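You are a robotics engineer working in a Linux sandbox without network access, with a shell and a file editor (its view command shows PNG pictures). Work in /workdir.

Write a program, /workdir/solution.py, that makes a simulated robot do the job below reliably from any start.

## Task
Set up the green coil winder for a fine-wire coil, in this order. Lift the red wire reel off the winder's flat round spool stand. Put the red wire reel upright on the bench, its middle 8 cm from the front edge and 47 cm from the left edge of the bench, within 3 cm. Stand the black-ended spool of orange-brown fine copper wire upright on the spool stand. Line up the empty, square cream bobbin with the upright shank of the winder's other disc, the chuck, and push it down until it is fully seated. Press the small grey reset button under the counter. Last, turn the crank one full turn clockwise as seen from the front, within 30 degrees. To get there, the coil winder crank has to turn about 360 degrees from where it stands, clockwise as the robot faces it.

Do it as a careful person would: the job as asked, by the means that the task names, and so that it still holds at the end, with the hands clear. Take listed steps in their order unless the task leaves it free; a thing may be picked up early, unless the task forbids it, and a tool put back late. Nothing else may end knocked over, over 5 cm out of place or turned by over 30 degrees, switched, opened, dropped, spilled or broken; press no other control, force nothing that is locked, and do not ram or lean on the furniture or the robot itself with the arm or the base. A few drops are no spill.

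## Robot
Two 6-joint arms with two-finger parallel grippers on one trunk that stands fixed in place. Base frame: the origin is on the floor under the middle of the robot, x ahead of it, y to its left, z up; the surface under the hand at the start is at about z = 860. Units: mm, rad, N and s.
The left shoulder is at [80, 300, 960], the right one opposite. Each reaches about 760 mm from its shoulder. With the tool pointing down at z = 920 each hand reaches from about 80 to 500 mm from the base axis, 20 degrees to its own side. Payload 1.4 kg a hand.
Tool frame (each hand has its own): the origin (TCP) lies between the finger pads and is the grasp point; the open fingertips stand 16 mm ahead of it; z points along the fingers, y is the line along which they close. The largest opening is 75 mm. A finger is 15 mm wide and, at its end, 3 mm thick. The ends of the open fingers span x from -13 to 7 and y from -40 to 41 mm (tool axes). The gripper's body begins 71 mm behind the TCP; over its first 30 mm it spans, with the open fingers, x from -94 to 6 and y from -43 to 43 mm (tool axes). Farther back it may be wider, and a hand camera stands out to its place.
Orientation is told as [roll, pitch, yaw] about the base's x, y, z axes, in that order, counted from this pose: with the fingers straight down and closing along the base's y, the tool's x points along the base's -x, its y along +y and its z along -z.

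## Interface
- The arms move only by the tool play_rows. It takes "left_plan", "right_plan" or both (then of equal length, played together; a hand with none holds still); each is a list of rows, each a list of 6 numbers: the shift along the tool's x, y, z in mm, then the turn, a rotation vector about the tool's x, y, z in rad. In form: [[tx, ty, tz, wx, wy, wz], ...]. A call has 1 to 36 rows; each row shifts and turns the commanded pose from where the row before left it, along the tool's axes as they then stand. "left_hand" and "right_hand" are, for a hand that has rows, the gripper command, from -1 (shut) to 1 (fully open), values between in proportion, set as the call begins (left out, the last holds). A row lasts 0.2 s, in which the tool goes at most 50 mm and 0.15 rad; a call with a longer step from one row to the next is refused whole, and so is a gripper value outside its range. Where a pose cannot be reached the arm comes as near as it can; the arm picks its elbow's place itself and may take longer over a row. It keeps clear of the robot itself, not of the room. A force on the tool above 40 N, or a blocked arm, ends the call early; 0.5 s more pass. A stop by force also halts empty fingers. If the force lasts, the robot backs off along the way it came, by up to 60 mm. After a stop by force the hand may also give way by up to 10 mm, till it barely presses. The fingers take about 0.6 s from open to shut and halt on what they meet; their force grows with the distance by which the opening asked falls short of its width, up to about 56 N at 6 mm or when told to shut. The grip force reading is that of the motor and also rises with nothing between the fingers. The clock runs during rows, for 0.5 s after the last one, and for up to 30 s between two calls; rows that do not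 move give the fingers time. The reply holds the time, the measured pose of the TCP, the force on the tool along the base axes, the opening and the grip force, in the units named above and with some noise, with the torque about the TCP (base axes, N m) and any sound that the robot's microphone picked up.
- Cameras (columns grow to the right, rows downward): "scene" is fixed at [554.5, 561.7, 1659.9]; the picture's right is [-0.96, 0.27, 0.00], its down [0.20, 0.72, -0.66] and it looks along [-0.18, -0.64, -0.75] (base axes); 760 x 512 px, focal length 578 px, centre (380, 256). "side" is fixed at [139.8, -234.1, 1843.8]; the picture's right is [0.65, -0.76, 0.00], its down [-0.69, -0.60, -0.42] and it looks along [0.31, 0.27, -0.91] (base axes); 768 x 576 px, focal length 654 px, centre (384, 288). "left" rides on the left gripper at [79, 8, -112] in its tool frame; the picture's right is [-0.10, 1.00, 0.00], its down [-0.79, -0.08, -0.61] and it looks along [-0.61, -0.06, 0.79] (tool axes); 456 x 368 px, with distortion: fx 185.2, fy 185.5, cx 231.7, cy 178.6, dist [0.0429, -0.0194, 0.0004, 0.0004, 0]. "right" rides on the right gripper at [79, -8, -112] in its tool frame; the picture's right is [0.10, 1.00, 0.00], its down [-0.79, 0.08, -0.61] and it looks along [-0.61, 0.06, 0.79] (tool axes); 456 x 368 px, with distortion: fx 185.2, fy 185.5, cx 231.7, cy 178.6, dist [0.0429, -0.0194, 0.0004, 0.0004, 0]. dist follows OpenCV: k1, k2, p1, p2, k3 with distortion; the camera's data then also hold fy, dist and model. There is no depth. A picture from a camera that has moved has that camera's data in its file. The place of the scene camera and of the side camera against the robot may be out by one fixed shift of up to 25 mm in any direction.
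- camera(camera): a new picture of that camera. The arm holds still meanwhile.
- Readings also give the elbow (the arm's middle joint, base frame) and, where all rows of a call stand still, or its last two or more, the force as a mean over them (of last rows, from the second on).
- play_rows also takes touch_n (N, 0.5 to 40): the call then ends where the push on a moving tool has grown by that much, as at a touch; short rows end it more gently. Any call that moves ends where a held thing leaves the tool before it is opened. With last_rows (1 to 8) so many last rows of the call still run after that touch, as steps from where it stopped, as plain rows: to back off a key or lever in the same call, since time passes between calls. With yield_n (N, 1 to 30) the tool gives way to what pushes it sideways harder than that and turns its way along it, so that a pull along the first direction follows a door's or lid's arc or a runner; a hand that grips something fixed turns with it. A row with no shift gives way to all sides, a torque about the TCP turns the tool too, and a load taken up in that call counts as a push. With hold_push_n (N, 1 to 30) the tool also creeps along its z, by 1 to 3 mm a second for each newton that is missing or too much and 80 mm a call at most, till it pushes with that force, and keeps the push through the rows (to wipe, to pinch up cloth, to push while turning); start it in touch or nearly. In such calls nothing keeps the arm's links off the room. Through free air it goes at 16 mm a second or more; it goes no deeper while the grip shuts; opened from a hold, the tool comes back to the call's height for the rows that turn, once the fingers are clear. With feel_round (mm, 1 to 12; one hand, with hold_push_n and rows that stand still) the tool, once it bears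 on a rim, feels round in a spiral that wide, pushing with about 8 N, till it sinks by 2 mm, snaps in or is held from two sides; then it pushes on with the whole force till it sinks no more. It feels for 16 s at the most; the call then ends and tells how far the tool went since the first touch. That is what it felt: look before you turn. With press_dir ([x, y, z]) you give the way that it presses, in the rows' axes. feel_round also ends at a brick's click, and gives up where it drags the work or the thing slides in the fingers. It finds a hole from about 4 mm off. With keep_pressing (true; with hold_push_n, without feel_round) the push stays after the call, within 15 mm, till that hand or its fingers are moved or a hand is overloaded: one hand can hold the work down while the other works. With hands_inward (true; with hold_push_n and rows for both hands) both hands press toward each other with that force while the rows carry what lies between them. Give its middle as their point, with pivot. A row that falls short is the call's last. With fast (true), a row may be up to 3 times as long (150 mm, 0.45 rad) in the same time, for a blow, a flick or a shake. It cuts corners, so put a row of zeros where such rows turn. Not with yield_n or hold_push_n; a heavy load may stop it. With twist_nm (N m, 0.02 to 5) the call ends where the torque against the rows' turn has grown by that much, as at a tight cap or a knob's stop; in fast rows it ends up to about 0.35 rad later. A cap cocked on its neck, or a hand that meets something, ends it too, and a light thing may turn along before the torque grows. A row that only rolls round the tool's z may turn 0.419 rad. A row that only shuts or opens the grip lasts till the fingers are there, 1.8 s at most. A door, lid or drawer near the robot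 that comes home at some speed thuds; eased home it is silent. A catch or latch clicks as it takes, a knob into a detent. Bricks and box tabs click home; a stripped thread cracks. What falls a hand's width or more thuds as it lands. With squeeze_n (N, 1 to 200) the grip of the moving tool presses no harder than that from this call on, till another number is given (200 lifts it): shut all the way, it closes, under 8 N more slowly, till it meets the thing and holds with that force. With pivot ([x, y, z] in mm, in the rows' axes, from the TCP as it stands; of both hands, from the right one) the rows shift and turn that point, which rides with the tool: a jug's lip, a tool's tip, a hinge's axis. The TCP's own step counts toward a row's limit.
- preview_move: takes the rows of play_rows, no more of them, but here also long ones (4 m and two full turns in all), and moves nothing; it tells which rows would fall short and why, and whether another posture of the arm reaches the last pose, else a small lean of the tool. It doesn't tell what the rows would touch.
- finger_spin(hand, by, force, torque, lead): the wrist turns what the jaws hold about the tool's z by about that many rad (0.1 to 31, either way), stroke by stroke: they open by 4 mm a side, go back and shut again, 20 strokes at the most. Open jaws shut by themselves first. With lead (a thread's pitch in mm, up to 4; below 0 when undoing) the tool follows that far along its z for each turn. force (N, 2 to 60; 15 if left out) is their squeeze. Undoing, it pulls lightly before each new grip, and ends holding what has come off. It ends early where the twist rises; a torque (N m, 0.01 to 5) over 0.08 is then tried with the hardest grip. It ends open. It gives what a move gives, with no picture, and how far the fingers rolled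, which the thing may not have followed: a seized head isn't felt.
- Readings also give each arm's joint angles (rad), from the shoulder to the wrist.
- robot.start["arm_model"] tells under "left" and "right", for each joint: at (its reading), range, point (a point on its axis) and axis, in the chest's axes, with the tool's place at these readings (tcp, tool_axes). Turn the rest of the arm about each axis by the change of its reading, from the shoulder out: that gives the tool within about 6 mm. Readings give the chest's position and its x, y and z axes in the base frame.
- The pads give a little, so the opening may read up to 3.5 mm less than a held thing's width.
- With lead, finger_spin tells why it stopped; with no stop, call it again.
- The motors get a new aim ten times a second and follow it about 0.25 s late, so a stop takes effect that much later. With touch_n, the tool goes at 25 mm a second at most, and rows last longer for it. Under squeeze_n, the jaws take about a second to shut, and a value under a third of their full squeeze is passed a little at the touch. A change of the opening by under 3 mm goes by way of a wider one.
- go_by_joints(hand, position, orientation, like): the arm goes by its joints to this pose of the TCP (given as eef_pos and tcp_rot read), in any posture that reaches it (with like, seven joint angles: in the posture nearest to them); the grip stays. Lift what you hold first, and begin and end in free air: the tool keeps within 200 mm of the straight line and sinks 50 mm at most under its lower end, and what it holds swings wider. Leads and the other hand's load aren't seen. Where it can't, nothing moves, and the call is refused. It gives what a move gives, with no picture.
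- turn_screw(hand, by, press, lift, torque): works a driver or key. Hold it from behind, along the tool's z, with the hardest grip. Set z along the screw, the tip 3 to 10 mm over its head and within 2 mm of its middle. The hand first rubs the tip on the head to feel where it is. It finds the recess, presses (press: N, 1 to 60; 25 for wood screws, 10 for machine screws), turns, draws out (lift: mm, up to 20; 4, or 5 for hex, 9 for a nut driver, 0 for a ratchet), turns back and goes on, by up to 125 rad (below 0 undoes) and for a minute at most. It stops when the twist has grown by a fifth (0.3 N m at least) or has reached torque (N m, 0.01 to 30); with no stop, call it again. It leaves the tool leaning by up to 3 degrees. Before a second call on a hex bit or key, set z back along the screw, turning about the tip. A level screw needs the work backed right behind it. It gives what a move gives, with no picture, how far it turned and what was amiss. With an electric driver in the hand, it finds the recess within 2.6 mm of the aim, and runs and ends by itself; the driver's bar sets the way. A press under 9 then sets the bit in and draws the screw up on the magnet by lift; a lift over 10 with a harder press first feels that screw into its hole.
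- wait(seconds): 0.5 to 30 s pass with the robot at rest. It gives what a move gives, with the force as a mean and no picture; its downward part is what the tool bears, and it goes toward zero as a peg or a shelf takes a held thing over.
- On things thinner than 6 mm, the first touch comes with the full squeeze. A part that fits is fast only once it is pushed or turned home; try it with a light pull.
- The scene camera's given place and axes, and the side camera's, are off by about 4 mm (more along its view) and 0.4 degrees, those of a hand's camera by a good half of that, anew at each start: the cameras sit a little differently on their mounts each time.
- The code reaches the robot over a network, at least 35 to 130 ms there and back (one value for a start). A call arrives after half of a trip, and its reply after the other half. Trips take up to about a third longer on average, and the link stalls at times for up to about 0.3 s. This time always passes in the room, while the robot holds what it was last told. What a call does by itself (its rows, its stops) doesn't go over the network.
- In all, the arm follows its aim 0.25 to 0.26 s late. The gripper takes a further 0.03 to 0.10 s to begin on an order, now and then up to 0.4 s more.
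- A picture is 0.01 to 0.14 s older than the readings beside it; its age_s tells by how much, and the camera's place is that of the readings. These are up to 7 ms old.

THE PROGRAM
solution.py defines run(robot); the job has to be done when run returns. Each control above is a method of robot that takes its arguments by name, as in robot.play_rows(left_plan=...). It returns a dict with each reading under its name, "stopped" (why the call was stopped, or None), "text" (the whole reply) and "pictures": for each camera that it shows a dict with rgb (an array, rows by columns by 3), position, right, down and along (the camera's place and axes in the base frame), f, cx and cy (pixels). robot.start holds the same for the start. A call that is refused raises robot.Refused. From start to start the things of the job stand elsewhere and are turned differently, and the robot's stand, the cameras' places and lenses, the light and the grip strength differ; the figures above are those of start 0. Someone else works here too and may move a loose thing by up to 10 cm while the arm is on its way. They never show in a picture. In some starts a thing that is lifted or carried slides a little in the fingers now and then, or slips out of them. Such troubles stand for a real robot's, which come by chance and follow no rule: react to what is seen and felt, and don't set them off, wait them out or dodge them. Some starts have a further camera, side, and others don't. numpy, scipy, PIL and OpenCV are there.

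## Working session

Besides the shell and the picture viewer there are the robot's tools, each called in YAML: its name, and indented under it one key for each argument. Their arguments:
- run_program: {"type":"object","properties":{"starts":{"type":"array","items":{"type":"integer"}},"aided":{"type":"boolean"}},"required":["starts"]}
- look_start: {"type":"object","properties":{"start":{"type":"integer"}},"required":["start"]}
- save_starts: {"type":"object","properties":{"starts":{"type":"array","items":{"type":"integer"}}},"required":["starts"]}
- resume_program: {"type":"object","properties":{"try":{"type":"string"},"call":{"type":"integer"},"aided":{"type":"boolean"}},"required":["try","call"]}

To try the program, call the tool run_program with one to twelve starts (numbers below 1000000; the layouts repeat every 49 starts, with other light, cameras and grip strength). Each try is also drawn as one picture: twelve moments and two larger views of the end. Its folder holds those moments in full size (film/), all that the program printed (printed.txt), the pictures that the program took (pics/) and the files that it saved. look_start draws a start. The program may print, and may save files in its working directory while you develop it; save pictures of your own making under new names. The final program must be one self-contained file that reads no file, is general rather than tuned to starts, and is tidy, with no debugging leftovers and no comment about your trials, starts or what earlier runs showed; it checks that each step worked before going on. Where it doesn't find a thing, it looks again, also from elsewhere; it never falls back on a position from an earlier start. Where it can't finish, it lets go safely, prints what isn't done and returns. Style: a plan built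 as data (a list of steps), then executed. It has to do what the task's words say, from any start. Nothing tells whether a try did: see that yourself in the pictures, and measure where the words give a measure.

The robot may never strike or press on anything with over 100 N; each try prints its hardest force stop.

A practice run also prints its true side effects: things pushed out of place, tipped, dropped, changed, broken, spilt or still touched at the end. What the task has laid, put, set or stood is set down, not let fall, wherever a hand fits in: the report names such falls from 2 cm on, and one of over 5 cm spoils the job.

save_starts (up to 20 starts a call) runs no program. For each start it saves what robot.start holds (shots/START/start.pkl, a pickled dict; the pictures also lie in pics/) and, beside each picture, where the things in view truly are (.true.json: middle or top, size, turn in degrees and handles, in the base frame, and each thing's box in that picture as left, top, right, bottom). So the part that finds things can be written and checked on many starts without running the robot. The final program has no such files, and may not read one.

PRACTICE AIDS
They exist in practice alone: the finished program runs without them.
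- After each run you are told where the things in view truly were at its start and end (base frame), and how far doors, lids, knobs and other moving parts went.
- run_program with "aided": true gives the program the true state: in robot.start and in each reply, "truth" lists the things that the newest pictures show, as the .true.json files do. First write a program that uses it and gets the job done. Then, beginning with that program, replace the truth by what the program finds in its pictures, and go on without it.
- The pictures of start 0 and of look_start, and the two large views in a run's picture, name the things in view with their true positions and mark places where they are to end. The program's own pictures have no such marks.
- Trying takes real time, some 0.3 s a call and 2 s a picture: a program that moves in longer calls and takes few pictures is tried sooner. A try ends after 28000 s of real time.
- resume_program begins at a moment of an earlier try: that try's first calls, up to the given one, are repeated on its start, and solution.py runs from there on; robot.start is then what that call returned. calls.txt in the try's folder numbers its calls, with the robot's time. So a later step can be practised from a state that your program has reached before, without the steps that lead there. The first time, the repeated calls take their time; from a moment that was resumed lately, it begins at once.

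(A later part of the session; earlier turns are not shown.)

```bash
cd /workdir; cat > tab.py <<'E'
import json,pickle,glob,os,sys
import numpy as np
def truth(s):
    T={}
    for f in glob.glob(f'shots/{s}/pics/*.true.json'):
        for t in json.load(open(f))['things']:
            T.setdefault(t['name'],t)
    return T
if __name__=='__main__':
  for s in sorted(int(x) for x in os.listdir('shots')):
    T=truth(s); st=pickle.load(open(f'shots/{s}/start.pkl','rb'))
    g=lambda n,k:(T[n].get(k) if n in T else None)
    print(s,list(st['pictures']),'reel',g('insulated wire reel','centre'),g('insulated wire reel','size'),'spool',g('fine copper wire spool','centre'),g('fine copper wire spool','size'),'bob',g('coil bobbin','centre'),g('coil bobbin','yaw'),g('coil bobbin','size'))
    print('    stand',g('winder spool stand','top'),g('winder spool stand','size'),'chuck',g('winder chuck','top'),g('winder chuck','yaw'),'btn',g('coil winder reset button','handles'),g('coil winder reset button','axis'),'crank',g('coil winder crank','pivot'),g('coil winder crank','handles'),g('coil winder crank','now'),'spin',g('coil winder spindle','now'))
    print('    L',st['left_eef_pos'],'R',st['right_eef_pos'],'chest',st['chest position'],'drawer',g('winding bench left drawer','handles'),g('winding bench left drawer','axis'), 'scene',st['pictures']['scene']['position'], 'side',st['pictures'].get('side',{}).get('position'))
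    print('    others',[(n,t.get('centre')) for n,t in T.items() if n not in('insulated wire reel','fine copper wire spool','coil bobbin','winder spool stand','winder chuck','coil winder reset button','coil winder crank','coil winder spindle','winding bench left drawer')])
E
python3 tab.py
```

```text
0 ['scene', 'right', 'left', 'side'] reel [579.0, -107.0, 1001.0] [60.0, 60.0, 35.0] spool [438.0, 88.0, 885.0] [64.0, 64.0, 50.0] bob [586.0, 211.0, 882.0] -95.0 [50.0, 50.0, 45.0]
    stand [610.0, -105.0, 984.0] [84.0, 84.0] chuck [590.0, 30.0, 987.0] -90.0 btn [[504.0, 35.0, 898.0]] [1.0, 0.0, 0.0] crank [510.0, -90.0, 935.0] [[460.0, -90.0, 885.0]] -0.0 spin 0.0
    L [398.5, 303.1, 886.4] R [397.7, -302.7, 884.9] chest [0.2, 0.1, 960.0] drawer [[354.0, -250.0, 760.0]] [-1.0, 0.0, 0.0] scene [ 554.5  561.7 1659.9] side [ 139.8 -234.1 1843.8]
    others [('new field coil', [532.0, -420.0, 876.0]), ('varnish tin', [692.0, -420.0, 890.0]), ('varnish brush', [632.0, -530.0, 867.0])]
1 ['scene', 'right', 'left', 'side'] reel [602.0, -47.0, 1001.0] [60.0, 60.0, 35.0] spool [438.0, 62.0, 885.0] [64.0, 64.0, 50.0] bob [652.0, 213.0, 882.0] 87.0 [50.0, 50.0, 45.0]
    stand [610.0, -55.0, 984.0] [84.0, 84.0] chuck [590.0, 80.0, 987.0] -90.0 btn [[504.0, 85.0, 898.0]] [1.0, 0.0, 0.0] crank [510.0, -40.0, 935.0] [[460.0, -40.0, 885.0]] -0.0 spin 0.0
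    L [398.0, 300.2, 886.2] R [397.5, -302.4, 885.9] chest [0.0, 0.0, 959.8] drawer [[354.0, -200.0, 760.0]] [-1.0, 0.0, 0.0] scene [ 220.6  463.1 1792. ] side [ 775.8  698.6 1382.1]
    others [('new field coil', [457.0, -370.0, 876.0]), ('varnish tin', [617.0, -370.0, 890.0]), ('varnish brush', [557.0, -480.0, 867.0])]
2 ['scene', 'right', 'left', 'side'] reel [594.0, -61.0, 1001.0] [60.0, 60.0, 35.0] spool [432.0, 162.0, 885.0] [64.0, 64.0, 50.0] bob [607.0, 250.0, 882.0] 72.0 [50.0, 50.0, 45.0]
    stand [610.0, -55.0, 984.0] [84.0, 84.0] chuck [590.0, 80.0, 987.0] -90.0 btn [[504.0, 85.0, 898.0]] [1.0, 0.0, 0.0] crank [510.0, -40.0, 935.0] [[460.0, -40.0, 885.0]] -0.0 spin 0.0
    L [393.0, 303.0, 887.0] R [306.5, -299.8, 883.9] chest [-0.1, -0.0, 960.0] drawer [[354.0, -200.0, 760.0]] [-1.0, 0.0, 0.0] scene [ 812.  -535.3 1601.3] side [ 706.9  776.6 1242.3]
    others [('new field coil', [455.0, -370.0, 876.0]), ('varnish brush', [555.0, -480.0, 867.0]), ('varnish tin', [615.0, -370.0, 890.0])]
3 ['scene', 'right', 'left', 'side'] reel [715.0, 296.0, 1001.0] [60.0, 60.0, 35.0] spool [598.0, 501.0, 885.0] [64.0, 64.0, 50.0] bob [682.0, 560.0, 882.0] 2.0 [50.0, 50.0, 45.0]
    stand [760.0, 295.0, 984.0] [84.0, 84.0] chuck [740.0, 430.0, 987.0] -90.0 btn [[654.0, 435.0, 898.0]] [1.0, 0.0, 0.0] crank [660.0, 310.0, 935.0] [[610.0, 310.0, 885.0]] -0.0 spin 0.0
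    L [396.5, 300.0, 885.0] R [399.4, -302.4, 884.6] chest [-0.1, 0.1, 960.0] drawer [[504.0, 150.0, 760.0]] [-1.0, 0.0, 0.0] scene [ 668.1  914.  1614.4] side [  10.   896.4 1271.1]
    others [('winding bench', None), ('varnish brush', [686.0, -130.0, 867.0]), ('new field coil', [586.0, -20.0, 876.0]), ('varnish tin', [746.0, -20.0, 890.0])]
4 ['scene', 'right', 'left', 'side'] reel [607.0, -44.0, 1001.0] [60.0, 60.0, 35.0] spool [446.0, 185.0, 885.0] [64.0, 64.0, 50.0] bob [543.0, 281.0, 882.0] 91.0 [50.0, 50.0, 45.0]
    stand [610.0, -55.0, 984.0] [84.0, 84.0] chuck [590.0, 80.0, 987.0] -90.0 btn [[504.0, 85.0, 898.0]] [1.0, 0.0, 0.0] crank [510.0, -40.0, 935.0] [[460.0, -40.0, 885.0]] -0.0 spin 0.0
    L [398.5, 298.5, 885.9] R [396.8, -302.4, 885.0] chest [0.0, -0.2, 960.1] drawer [[354.0, -200.0, 760.0]] [-1.0, 0.0, 0.0] scene [ 469.1 -853.  1913.9] side [  71.7 -756.6 1279.1]
    others [('new field coil', [521.0, -370.0, 876.0]), ('varnish brush', [621.0, -480.0, 867.0])]
5 ['scene', 'right', 'left', 'side'] reel [613.0, -11.0, 1001.0] [60.0, 60.0, 35.0] spool [455.0, 145.0, 885.0] [64.0, 64.0, 50.0] bob [517.0, 298.0, 882.0] 158.0 [50.0, 50.0, 45.0]
    stand [610.0, -5.0, 984.0] [84.0, 84.0] chuck [590.0, 130.0, 987.0] -90.0 btn [[504.0, 135.0, 898.0]] [1.0, 0.0, 0.0] crank [510.0, 10.0, 935.0] [[460.0, 10.0, 885.0]] -0.0 spin 0.0
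    L [397.6, 300.7, 886.0] R [303.3, -300.5, 884.4] chest [-0.2, -0.2, 960.1] drawer [[354.0, -150.0, 760.0]] [-1.0, 0.0, 0.0] scene [  80.8 -478.1 1703.6] side [ -346.6 -1338.2  1494.8]
    others [('new field coil', [442.0, -320.0, 876.0]), ('varnish brush', [542.0, -430.0, 867.0]), ('varnish tin', [602.0, -320.0, 890.0])]
6 ['scene', 'right', 'left', 'side'] reel [615.0, -73.0, 1001.0] [60.0, 60.0, 35.0] spool [430.0, 92.0, 885.0] [64.0, 64.0, 50.0] bob [639.0, 233.0, 882.0] 178.0 [50.0, 50.0, 45.0]
    stand [610.0, -55.0, 984.0] [84.0, 84.0] chuck [590.0, 80.0, 987.0] -90.0 btn [[504.0, 85.0, 898.0]] [1.0, 0.0, 0.0] crank [510.0, -40.0, 935.0] [[460.0, -40.0, 885.0]] -0.0 spin 0.0
    L [397.7, 299.4, 885.1] R [305.6, -302.8, 884.5] chest [0.1, -0.1, 960.2] drawer [[354.0, -200.0, 760.0]] [-1.0, 0.0, 0.0] scene [ 481.8  512.6 1777.1] side [ 531.9 -776.8 1431.6]
    others [('new field coil', [454.0, -370.0, 876.0]), ('varnish brush', [554.0, -480.0, 867.0]), ('varnish tin', [614.0, -370.0, 890.0])]
7 ['scene', 'right', 'left', 'side'] reel [599.0, -64.0, 1001.0] [60.0, 60.0, 35.0] spool [446.0, 55.0, 885.0] [64.0, 64.0, 50.0] bob [508.0, 236.0, 882.0] 32.0 [50.0, 50.0, 45.0]
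    stand [610.0, -55.0, 984.0] [84.0, 84.0] chuck [590.0, 80.0, 987.0] -90.0 btn [[504.0, 85.0, 898.0]] [1.0, 0.0, 0.0] crank [510.0, -40.0, 935.0] [[460.0, -40.0, 885.0]] -0.0 spin 0.0
    L [393.4, 303.0, 890.3] R [305.6, -298.6, 884.4] chest [0.1, -0.1, 960.1] drawer [[354.0, -200.0, 760.0]] [-1.0, 0.0, 0.0] scene [ 360.1 -559.9 1666.8] side [ 782.5  645.9 1337.7]
    others [('new field coil', [442.0, -370.0, 876.0]), ('varnish brush', [542.0, -480.0, 867.0]), ('varnish tin', [602.0, -370.0, 890.0])]
8 ['scene', 'right', 'left', 'side'] reel [561.0, -10.0, 1001.0] [60.0, 60.0, 35.0] spool [447.0, 227.0, 885.0] [64.0, 64.0, 50.0] bob [645.0, 313.0, 882.0] 9.0 [50.0, 50.0, 45.0]
    stand [610.0, -5.0, 984.0] [84.0, 84.0] chuck [590.0, 130.0, 987.0] -90.0 btn [[504.0, 135.0, 898.0]] [1.0, 0.0, 0.0] crank [510.0, 10.0, 935.0] [[460.0, 10.0, 885.0]] -0.0 spin 0.0
    L [306.3, 300.4, 884.7] R [306.3, -299.1, 884.8] chest [-0.2, -0.0, 959.8] drawer [[354.0, -150.0, 760.0]] [-1.0, 0.0, 0.0] scene [ -89.3 -625.9 2051.5] side [ 736.6  792.5 1387. ]
    others [('new field coil', [443.0, -320.0, 876.0]), ('varnish brush', [543.0, -430.0, 867.0]), ('varnish tin', [603.0, -320.0, 890.0])]
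9 ['scene', 'right', 'left', 'side'] reel [608.0, -40.0, 1001.0] [60.0, 60.0, 35.0] spool [443.0, 75.0, 885.0] [64.0, 64.0, 50.0] bob [503.0, 185.0, 882.0] 88.0 [50.0, 50.0, 45.0]
    stand [610.0, -55.0, 984.0] [84.0, 84.0] chuck [590.0, 80.0, 987.0] -90.0 btn [[504.0, 85.0, 898.0]] [1.0, 0.0, 0.0] crank [510.0, -40.0, 935.0] [[460.0, -40.0, 885.0]] -0.0 spin 0.0
    L [396.9, 299.3, 885.6] R [307.0, -300.5, 884.5] chest [-0.3, -0.1, 960.0] drawer [[354.0, -200.0, 760.0]] [-1.0, 0.0, 0.0] scene [ 364.2 -563.  1663.7] side [ 876.5  552.1 1371.5]
    others [('new field coil', [455.0, -370.0, 876.0]), ('varnish brush', [555.0, -480.0, 867.0]), ('varnish tin', [615.0, -370.0, 890.0])]
10 ['scene', 'right', 'left', 'side'] reel [544.0, 31.0, 1000.0] [60.0, 60.0, 35.0] spool [424.0, 219.0, 885.0] [64.0, 64.0, 50.0] bob [544.0, 358.0, 882.0] 37.0 [50.0, 50.0, 45.0]
    stand [610.0, 45.0, 984.0] [84.0, 84.0] chuck [590.0, 180.0, 987.0] -90.0 btn [[504.0, 185.0, 898.0]] [1.0, 0.0, 0.0] crank [510.0, 60.0, 935.0] [[460.0, 60.0, 885.0]] -0.0 spin 0.0
    L [305.2, 300.6, 885.1] R [306.0, -300.2, 884.4] chest [-0.2, -0.1, 959.9] drawer [[354.0, -100.0, 760.0]] [-1.0, 0.0, 0.0] scene [  57.3 -538.9 1656.1] side [ 537.   851.6 1381.5]
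    others [('new field coil', [443.0, -270.0, 876.0]), ('varnish brush', [543.0, -380.0, 867.0]), ('varnish tin', [603.0, -270.0, 890.0])]
11 ['scene', 'right', 'left', 'side'] reel [592.0, -156.0, 1001.0] [60.0, 60.0, 35.0] spool [453.0, 2.0, 885.0] [64.0, 64.0, 50.0] bob [529.0, 166.0, 882.0] -50.0 [50.0, 50.0, 45.0]
    stand [610.0, -155.0, 984.0] [84.0, 84.0] chuck [590.0, -20.0, 987.0] -90.0 btn [[504.0, -15.0, 898.0]] [1.0, 0.0, 0.0] crank [510.0, -140.0, 935.0] [[460.0, -140.0, 885.0]] -0.0 spin 0.0
    L [399.1, 299.7, 885.7] R [398.4, -303.5, 885.1] chest [-0.0, 0.0, 960.1] drawer [[354.0, -300.0, 760.0]] [-1.0, 0.0, 0.0] scene [ 547.1  486.6 1698.4] side [ 218.  -140.9 1864.3]
    others [('new field coil', [454.0, -470.0, 876.0]), ('varnish tin', [614.0, -470.0, 890.0]), ('varnish brush', [554.0, -580.0, 867.0])]
12 ['scene', 'right', 'left', 'side'] reel [610.0, -124.0, 1001.0] [60.0, 60.0, 35.0] spool [448.0, 92.0, 885.0] [64.0, 64.0, 50.0] bob [549.0, 182.0, 882.0] -174.0 [50.0, 50.0, 45.0]
    stand [610.0, -105.0, 984.0] [84.0, 84.0] chuck [590.0, 30.0, 987.0] -90.0 btn [[504.0, 35.0, 898.0]] [1.0, 0.0, 0.0] crank [510.0, -90.0, 935.0] [[460.0, -90.0, 885.0]] -0.0 spin 0.0
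    L [396.8, 301.1, 886.3] R [394.8, -297.6, 885.2] chest [-0.2, -0.0, 959.9] drawer [[354.0, -250.0, 760.0]] [-1.0, 0.0, 0.0] scene [  40.8 -319.6 1742.6] side [ 784.4  599.6 1414.1]
    others [('new field coil', [490.0, -369.0, 876.0]), ('varnish brush', [590.0, -479.0, 867.0]), ('varnish tin', [650.0, -369.0, 890.0])]
13 ['scene', 'right', 'left', 'side'] reel [599.0, -50.0, 1001.0] [60.0, 60.0, 35.0] spool [410.0, 131.0, 885.0] [64.0, 64.0, 50.0] bob [725.0, 269.0, 882.0] 172.0 [50.0, 50.0, 45.0]
    stand [610.0, -55.0, 984.0] [84.0, 84.0] chuck [590.0, 80.0, 987.0] -90.0 btn [[504.0, 85.0, 898.0]] [1.0, 0.0, 0.0] crank [510.0, -40.0, 935.0] [[460.0, -40.0, 885.0]] -0.0 spin 0.0
    L [394.6, 300.5, 894.3] R [397.9, -299.3, 885.3] chest [0.1, 0.0, 960.1] drawer [[354.0, -200.0, 760.0]] [-1.0, 0.0, 0.0] scene [ 826.6  784.6 1997. ] side [ 867.7  777.5 1253.5]
    others [('new field coil', [535.0, -370.0, 876.0]), ('varnish brush', [635.0, -480.0, 867.0]), ('varnish tin', [695.0, -370.0, 890.0])]
14 ['scene', 'right', 'left', 'side'] reel [569.0, -58.0, 1001.0] [60.0, 60.0, 35.0] spool [456.0, 260.0, 885.0] [64.0, 64.0, 50.0] bob [422.0, 167.0, 882.0] -20.0 [50.0, 50.0, 45.0]
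    stand [610.0, -55.0, 984.0] [84.0, 84.0] chuck [590.0, 80.0, 987.0] -90.0 btn [[504.0, 85.0, 898.0]] [1.0, 0.0, 0.0] crank [510.0, -40.0, 935.0] [[460.0, -40.0, 885.0]] -0.0 spin 0.0
    L [307.5, 301.6, 885.1] R [307.6, -298.6, 884.4] chest [0.0, 0.2, 959.8] drawer [[354.0, -200.0, 760.0]] [-1.0, 0.0, 0.0] scene [ 422.5 -619.9 1595.9] side [ 646.9  716.7 1323.8]
    others [('new field coil', [446.0, -370.0, 876.0]), ('varnish brush', [546.0, -480.0, 867.0]), ('varnish tin', [606.0, -370.0, 890.0])]
15 ['scene', 'right', 'left', 'side'] reel [598.0, -164.0, 1001.0] [60.0, 60.0, 35.0] spool [459.0, 92.0, 885.0] [64.0, 64.0, 50.0] bob [698.0, 151.0, 882.0] 160.0 [50.0, 50.0, 45.0]
    stand [610.0, -155.0, 984.0] [84.0, 84.0] chuck [590.0, -20.0, 987.0] -90.0 btn [[504.0, -15.0, 898.0]] [1.0, 0.0, 0.0] crank [510.0, -140.0, 935.0] [[460.0, -140.0, 885.0]] -0.0 spin 0.0
    L [397.5, 300.0, 886.9] R [399.1, -299.8, 885.8] chest [0.1, -0.1, 959.9] drawer [[354.0, -300.0, 760.0]] [-1.0, 0.0, 0.0] scene [ 106.7  476.1 1720.1] side [ 880.   649.3 1350.9]
    others [('new field coil', [528.0, -470.0, 876.0]), ('varnish tin', [688.0, -470.0, 890.0]), ('varnish brush', [628.0, -580.0, 867.0])]
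16 ['scene', 'right', 'left', 'side'] reel [630.0, -59.0, 1001.0] [60.0, 60.0, 35.0] spool [434.0, 168.0, 885.0] [64.0, 64.0, 50.0] bob [641.0, 232.0, 882.0] -130.0 [50.0, 50.0, 45.0]
    stand [610.0, -55.0, 984.0] [84.0, 84.0] chuck [590.0, 80.0, 987.0] -90.0 btn [[504.0, 85.0, 898.0]] [1.0, 0.0, 0.0] crank [510.0, -40.0, 935.0] [[460.0, -40.0, 885.0]] -0.0 spin 0.0
    L [397.2, 301.5, 893.0] R [401.1, -302.6, 889.5] chest [0.1, 0.1, 959.9] drawer [[354.0, -200.0, 760.0]] [-1.0, 0.0, 0.0] scene [ 660.5  548.  1708.2] side [  14.4  750.2 1319.4]
    others [('new field coil', [461.0, -370.0, 876.0]), ('varnish tin', [621.0, -370.0, 890.0]), ('varnish brush', [561.0, -480.0, 867.0])]
17 ['scene', 'right', 'left', 'side'] reel [611.0, -36.0, 1001.0] [60.0, 60.0, 35.0] spool [427.0, 181.0, 885.0] [64.0, 64.0, 50.0] bob [588.0, 219.0, 882.0] -61.0 [50.0, 50.0, 45.0]
    stand [610.0, -55.0, 984.0] [84.0, 84.0] chuck [590.0, 80.0, 987.0] -90.0 btn [[504.0, 85.0, 898.0]] [1.0, 0.0, 0.0] crank [510.0, -40.0, 935.0] [[460.0, -40.0, 885.0]] -0.0 spin 0.0
    L [397.7, 300.0, 885.6] R [397.7, -302.6, 885.0] chest [-0.2, 0.1, 960.0] drawer [[354.0, -200.0, 760.0]] [-1.0, 0.0, 0.0] scene [ 791.1  503.9 1606.6] side [  60.4  745.5 1285.2]
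    others [('new field coil', [490.0, -331.0, 876.0]), ('varnish brush', [590.0, -441.0, 867.0]), ('varnish tin', [650.0, -331.0, 890.0])]
18 ['scene', 'right', 'left', 'side'] reel [591.0, -156.0, 1001.0] [60.0, 60.0, 35.0] spool [452.0, 66.0, 885.0] [64.0, 64.0, 50.0] bob [680.0, 178.0, 882.0] -3.0 [50.0, 50.0, 45.0]
    stand [610.0, -155.0, 984.0] [84.0, 84.0] chuck [590.0, -20.0, 987.0] -90.0 btn [[504.0, -15.0, 898.0]] [1.0, 0.0, 0.0] crank [510.0, -140.0, 935.0] [[460.0, -140.0, 885.0]] -0.0 spin 0.0
    L [397.6, 299.8, 886.3] R [398.4, -300.2, 885.2] chest [-0.1, 0.2, 959.9] drawer [[354.0, -300.0, 760.0]] [-1.0, 0.0, 0.0] scene [ 529.8  653.7 1610.5] side [ 249.9   73.6 1922.9]
    others [('new field coil', [457.0, -470.0, 876.0]), ('varnish tin', [617.0, -470.0, 890.0]), ('varnish brush', [557.0, -580.0, 867.0])]
19 ['scene', 'right', 'left', 'side'] reel [524.0, -106.0, 1001.0] [60.0, 60.0, 35.0] spool [375.0, 177.0, 885.0] [64.0, 64.0, 50.0] bob [607.0, 224.0, 882.0] -61.0 [50.0, 50.0, 45.0]
    stand [560.0, -105.0, 984.0] [84.0, 84.0] chuck [540.0, 30.0, 987.0] -90.0 btn [[454.0, 35.0, 898.0]] [1.0, 0.0, 0.0] crank [460.0, -90.0, 935.0] [[410.0, -90.0, 885.0]] -0.0 spin 0.0
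    L [398.7, 301.2, 885.8] R [305.8, -299.5, 884.2] chest [0.1, -0.1, 959.8] drawer [[304.0, -250.0, 760.0]] [-1.0, 0.0, 0.0] scene [ 282.2 -778.4 2027.9] side [  634.8 -1073.6  1581.3]
    others [('new field coil', [440.0, -374.0, 876.0]), ('varnish brush', [540.0, -484.0, 867.0]), ('varnish tin', [600.0, -374.0, 890.0])]
20 ['scene', 'right', 'left', 'side'] reel [594.0, -48.0, 1001.0] [60.0, 60.0, 35.0] spool [420.0, 251.0, 885.0] [64.0, 64.0, 50.0] bob [652.0, 261.0, 882.0] -143.0 [50.0, 50.0, 45.0]
    stand [610.0, -55.0, 984.0] [84.0, 84.0] chuck [590.0, 80.0, 987.0] -90.0 btn [[504.0, 85.0, 898.0]] [1.0, 0.0, 0.0] crank [510.0, -40.0, 935.0] [[460.0, -40.0, 885.0]] -0.0 spin 0.0
    L [307.0, 300.6, 885.6] R [397.7, -302.6, 885.0] chest [-0.1, -0.1, 959.9] drawer [[354.0, -200.0, 760.0]] [-1.0, 0.0, 0.0] scene [ 796.4 -598.  1612.9] side [ 789.8  726.1 1411.4]
    others [('new field coil', [524.0, -370.0, 876.0]), ('varnish brush', [624.0, -480.0, 867.0]), ('varnish tin', [684.0, -370.0, 890.0])]
21 ['scene', 'right', 'left', 'side'] reel [616.0, -139.0, 1001.0] [60.0, 60.0, 35.0] spool [436.0, 18.0, 885.0] [64.0, 64.0, 50.0] bob [664.0, 168.0, 882.0] 160.0 [50.0, 50.0, 45.0]
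    stand [610.0, -155.0, 984.0] [84.0, 84.0] chuck [590.0, -20.0, 987.0] -90.0 btn [[504.0, -15.0, 898.0]] [1.0, 0.0, 0.0] crank [510.0, -140.0, 935.0] [[460.0, -140.0, 885.0]] -0.0 spin 0.0
    L [397.6, 301.3, 885.6] R [396.8, -300.8, 884.8] chest [-0.0, -0.0, 959.9] drawer [[354.0, -300.0, 760.0]] [-1.0, 0.0, 0.0] scene [ 342.   520.5 1749.5] side [ 870.8  612.7 1406. ]
    others [('new field coil', [490.0, -422.0, 876.0]), ('varnish tin', [650.0, -422.0, 890.0]), ('varnish brush', [590.0, -532.0, 867.0])]
22 ['scene', 'right', 'left', 'side'] reel [613.0, -2.0, 1001.0] [60.0, 60.0, 35.0] spool [475.0, 154.0, 885.0] [64.0, 64.0, 50.0] bob [581.0, 222.0, 882.0] 136.0 [50.0, 50.0, 45.0]
    stand [610.0, -55.0, 984.0] [84.0, 84.0] chuck [590.0, 80.0, 987.0] -90.0 btn [[504.0, 85.0, 898.0]] [1.0, 0.0, 0.0] crank [510.0, -40.0, 935.0] [[460.0, -40.0, 885.0]] -0.0 spin 0.0
    L [397.2, 299.9, 886.3] R [394.3, -299.7, 885.2] chest [-0.1, 0.3, 960.1] drawer [[354.0, -200.0, 760.0]] [-1.0, 0.0, 0.0] scene [ 161.7 -483.1 1731.9] side [ 150.6  100.2 1886.2]
    others [('new field coil', [490.0, -318.0, 876.0]), ('varnish brush', [590.0, -428.0, 867.0]), ('varnish tin', [650.0, -318.0, 890.0])]
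23 ['scene', 'right', 'left', 'side'] reel [611.0, -35.0, 1001.0] [60.0, 60.0, 35.0] spool [475.0, 140.0, 885.0] [64.0, 64.0, 50.0] bob [744.0, 205.0, 882.0] -128.0 [50.0, 50.0, 45.0]
    stand [610.0, -55.0, 984.0] [84.0, 84.0] chuck [590.0, 80.0, 987.0] -90.0 btn [[504.0, 85.0, 898.0]] [1.0, 0.0, 0.0] crank [510.0, -40.0, 935.0] [[460.0, -40.0, 885.0]] -0.0 spin 0.0
    L [398.7, 299.5, 886.5] R [397.9, -300.8, 885.3] chest [0.0, -0.1, 960.0] drawer [[354.0, -200.0, 760.0]] [-1.0, 0.0, 0.0] scene [ 409.3  514.8 1819.4] side [ -183.8 -2524.1  1957.2]
    others [('new field coil', [518.0, -370.0, 876.0]), ('varnish brush', [618.0, -480.0, 867.0]), ('varnish tin', [678.0, -370.0, 890.0])]
24 ['scene', 'right', 'left', 'side'] reel [569.0, -103.0, 1001.0] [60.0, 60.0, 35.0] spool [421.0, 53.0, 885.0] [64.0, 64.0, 50.0] bob [555.0, 217.0, 882.0] -93.0 [50.0, 50.0, 45.0]
    stand [560.0, -105.0, 984.0] [84.0, 84.0] chuck [540.0, 30.0, 987.0] -90.0 btn None None crank [460.0, -90.0, 935.0] [[410.0, -90.0, 885.0]] -0.0 spin 0.0
    L [397.2, 303.2, 886.8] R [397.4, -300.2, 886.1] chest [-0.1, -0.1, 960.1] drawer [[304.0, -250.0, 760.0]] [-1.0, 0.0, 0.0] scene [ 702.2  738.4 1935.2] side [-218.5  547.7 1407.2]
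    others [('new field coil', [440.0, -386.0, 876.0]), ('varnish tin', [600.0, -386.0, 890.0]), ('varnish brush', [540.0, -496.0, 867.0])]
25 ['scene', 'right', 'left', 'side'] reel [615.0, -17.0, 1001.0] [60.0, 60.0, 35.0] spool [438.0, 288.0, 885.0] [64.0, 64.0, 50.0] bob [568.0, 293.0, 882.0] -97.0 [50.0, 50.0, 45.0]
    stand [610.0, -5.0, 984.0] [84.0, 84.0] chuck [590.0, 130.0, 987.0] -90.0 btn [[504.0, 135.0, 898.0]] [1.0, 0.0, 0.0] crank [510.0, 10.0, 935.0] [[460.0, 10.0, 885.0]] -0.0 spin 0.0
    L [307.4, 302.9, 885.1] R [306.3, -300.3, 884.6] chest [0.0, 0.1, 960.1] drawer [[354.0, -150.0, 760.0]] [-1.0, 0.0, 0.0] scene [ 525.   624.3 1670.2] side [ -571.2 -1791.5  1617.8]
    others [('new field coil', [434.0, -320.0, 876.0]), ('varnish brush', [534.0, -430.0, 867.0]), ('varnish tin', [594.0, -320.0, 890.0])]
26 ['scene', 'right', 'left', 'side'] reel [616.0, -169.0, 1001.0] [60.0, 60.0, 35.0] spool [429.0, 151.0, 885.0] [64.0, 64.0, 50.0] bob [569.0, 165.0, 882.0] -170.0 [50.0, 50.0, 45.0]
    stand [610.0, -155.0, 984.0] [84.0, 84.0] chuck [590.0, -20.0, 987.0] -90.0 btn [[504.0, -15.0, 898.0]] [1.0, 0.0, 0.0] crank [510.0, -140.0, 935.0] [[460.0, -140.0, 885.0]] -0.0 spin 0.0
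    L [396.9, 299.1, 886.6] R [398.9, -300.1, 885.7] chest [-0.1, 0.1, 960.0] drawer [[354.0, -300.0, 760.0]] [-1.0, 0.0, 0.0] scene [ 649.3  536.  1612.3] side [ 155.  -124.2 1849.7]
    others [('new field coil', [518.0, -470.0, 876.0]), ('varnish tin', [678.0, -470.0, 890.0]), ('varnish brush', [618.0, -580.0, 867.0])]
27 ['scene', 'right', 'left', 'side'] reel [626.0, -108.0, 1001.0] [60.0, 60.0, 35.0] spool [444.0, 183.0, 885.0] [64.0, 64.0, 50.0] bob [579.0, 166.0, 882.0] -136.0 [50.0, 50.0, 45.0]
    stand [610.0, -105.0, 984.0] [84.0, 84.0] chuck [590.0, 30.0, 987.0] -90.0 btn [[504.0, 35.0, 898.0]] [1.0, 0.0, 0.0] crank [510.0, -90.0, 935.0] [[460.0, -90.0, 885.0]] -0.0 spin 0.0
    L [398.3, 300.8, 886.4] R [399.3, -297.3, 885.4] chest [-0.1, 0.1, 959.9] drawer [[354.0, -250.0, 760.0]] [-1.0, 0.0, 0.0] scene [ 275.   464.  1732.8] side [ 670.8  692.  1353.8]
    others [('new field coil', [490.0, -386.0, 876.0]), ('varnish tin', [650.0, -386.0, 890.0]), ('varnish brush', [590.0, -496.0, 867.0])]
28 ['scene', 'right', 'left', 'side'] reel [606.0, -37.0, 1001.0] [60.0, 60.0, 35.0] spool [512.0, 269.0, 885.0] [64.0, 64.0, 50.0] bob [705.0, 201.0, 882.0] 100.0 [50.0, 50.0, 45.0]
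    stand [610.0, -55.0, 984.0] [84.0, 84.0] chuck [590.0, 80.0, 987.0] -90.0 btn [[504.0, 85.0, 898.0]] [1.0, 0.0, 0.0] crank [510.0, -40.0, 935.0] [[460.0, -40.0, 885.0]] -0.0 spin 0.0
    L [397.6, 297.4, 886.1] R [398.5, -302.9, 885.2] chest [0.1, 0.2, 960.0] drawer [[354.0, -200.0, 760.0]] [-1.0, 0.0, 0.0] scene [ 685.4  692.9 1536.6] side [ 143.1   40.9 1918.5]
    others [('new field coil', [529.0, -370.0, 876.0]), ('varnish brush', [629.0, -480.0, 867.0]), ('varnish tin', [689.0, -370.0, 890.0])]
29 ['scene', 'right', 'left', 'side'] reel [622.0, -51.0, 1001.0] [60.0, 60.0, 35.0] spool [473.0, 231.0, 885.0] [64.0, 64.0, 50.0] bob [677.0, 212.0, 882.0] -7.0 [50.0, 50.0, 45.0]
    stand [610.0, -55.0, 984.0] [84.0, 84.0] chuck [590.0, 80.0, 987.0] -90.0 btn [[504.0, 85.0, 898.0]] [1.0, 0.0, 0.0] crank [510.0, -40.0, 935.0] [[460.0, -40.0, 885.0]] -0.0 spin 0.0
    L [398.4, 301.6, 885.8] R [396.4, -302.9, 884.9] chest [-0.1, -0.2, 960.0] drawer [[354.0, -200.0, 760.0]] [-1.0, 0.0, 0.0] scene [ 560.3 -515.9 1766.2] side [ 239.8   78.7 1939.3]
    others [('new field coil', [537.0, -370.0, 876.0]), ('varnish brush', [637.0, -480.0, 867.0]), ('varnish tin', [697.0, -370.0, 890.0])]
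```

save_starts:
  starts: [30,31,32,33,34,35,36,37,38,39,40,41,42,43,44,45,46,47,48]

```text
shots/30: start.pkl, pics/000_scene.true.json, pics/000_right.true.json, pics/000_left.true.json, pics/000_side.true.json
shots/31: start.pkl, pics/000_scene.true.json, pics/000_right.true.json, pics/000_left.true.json, pics/000_side.true.json
shots/32: start.pkl, pics/000_scene.true.json, pics/000_right.true.json, pics/000_left.true.json, pics/000_side.true.json
shots/33: start.pkl, pics/000_scene.true.json, pics/000_right.true.json, pics/000_left.true.json, pics/000_side.true.json
shots/34: start.pkl, pics/000_scene.true.json, pics/000_right.true.json, pics/000_left.true.json, pics/000_side.true.json
shots/35: start.pkl, pics/000_scene.true.json, pics/000_right.true.json, pics/000_left.true.json, pics/000_side.true.json
shots/36: start.pkl, pics/000_scene.true.json, pics/000_right.true.json, pics/000_left.true.json, pics/000_side.true.json
shots/37: start.pkl, pics/000_scene.true.json, pics/000_right.true.json, pics/000_left.true.json, pics/000_side.true.json
shots/38: start.pkl, pics/000_scene.true.json, pics/000_right.true.json, pics/000_left.true.json, pics/000_side.true.json
shots/39: start.pkl, pics/000_scene.true.json, pics/000_right.true.json, pics/000_left.true.json, pics/000_side.true.json
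shots/40: start.pkl, pics/000_scene.true.json, pics/000_right.true.json, pics/000_left.true.json, pics/000_side.true.json
shots/41: start.pkl, pics/000_scene.true.json, pics/000_right.true.json, pics/000_left.true.json, pics/000_side.true.json
shots/42: start.pkl, pics/000_scene.true.json, pics/000_right.true.json, pics/000_left.true.json, pics/000_side.true.json
shots/43: start.pkl, pics/000_scene.true.json, pics/000_right.true.json, pics/000_left.true.json, pics/000_side.true.json
shots/44: start.pkl, pics/000_scene.true.json, pics/000_right.true.json, pics/000_left.true.json, pics/000_side.true.json
shots/45: start.pkl, pics/000_scene.true.json, pics/000_right.true.json, pics/000_left.true.json, pics/000_side.true.json
shots/46: start.pkl, pics/000_scene.true.json, pics/000_right.true.json, pics/000_left.true.json, pics/000_side.true.json
shots/47: start.pkl, pics/000_scene.true.json, pics/000_right.true.json, pics/000_left.true.json, pics/000_side.true.json
shots/48: start.pkl, pics/000_scene.true.json, pics/000_right.true.json, pics/000_left.true.json, pics/000_side.true.json
```

```bash
cd /workdir; mkdir -p v; cat > mont.py <<'E'
import sys,pickle,numpy as np
from PIL import Image,ImageDraw
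def mont(ims,cols,w,labels=None):
    ims=[Image.fromarray(i) if isinstance(i,np.ndarray) else i for i in ims]
    h=max(int(i.height*w/i.width) for i in ims)
    rows=(len(ims)+cols-1)//cols
    M=Image.new('RGB',(cols*w,rows*h))
    for k,i in enumerate(ims):
        j=i.resize((w,int(i.height*w/i.width)),Image.LANCZOS)
        if labels: ImageDraw.Draw(j).text((3,3),str(labels[k]),fill=(255,255,0))
        M.paste(j,((k%cols)*w,(k//cols)*h))
    return M
if __name__=='__main__':
    cam=sys.argv[1]; ss=[int(a) for a in sys.argv[3:]]
    mont([pickle.load(open(f'shots/{s}/start.pkl','rb'))['pictures'][cam]['rgb'] for s in ss],3,660,ss).save(sys.argv[2])
E
python3 mont.py scene v/m1.png 1 2 3 4 5 6 7 8 9; python3 mont.py side v/m2.png 1 2 3 4 5 6 7 8 9
```

```text
(no output)
```

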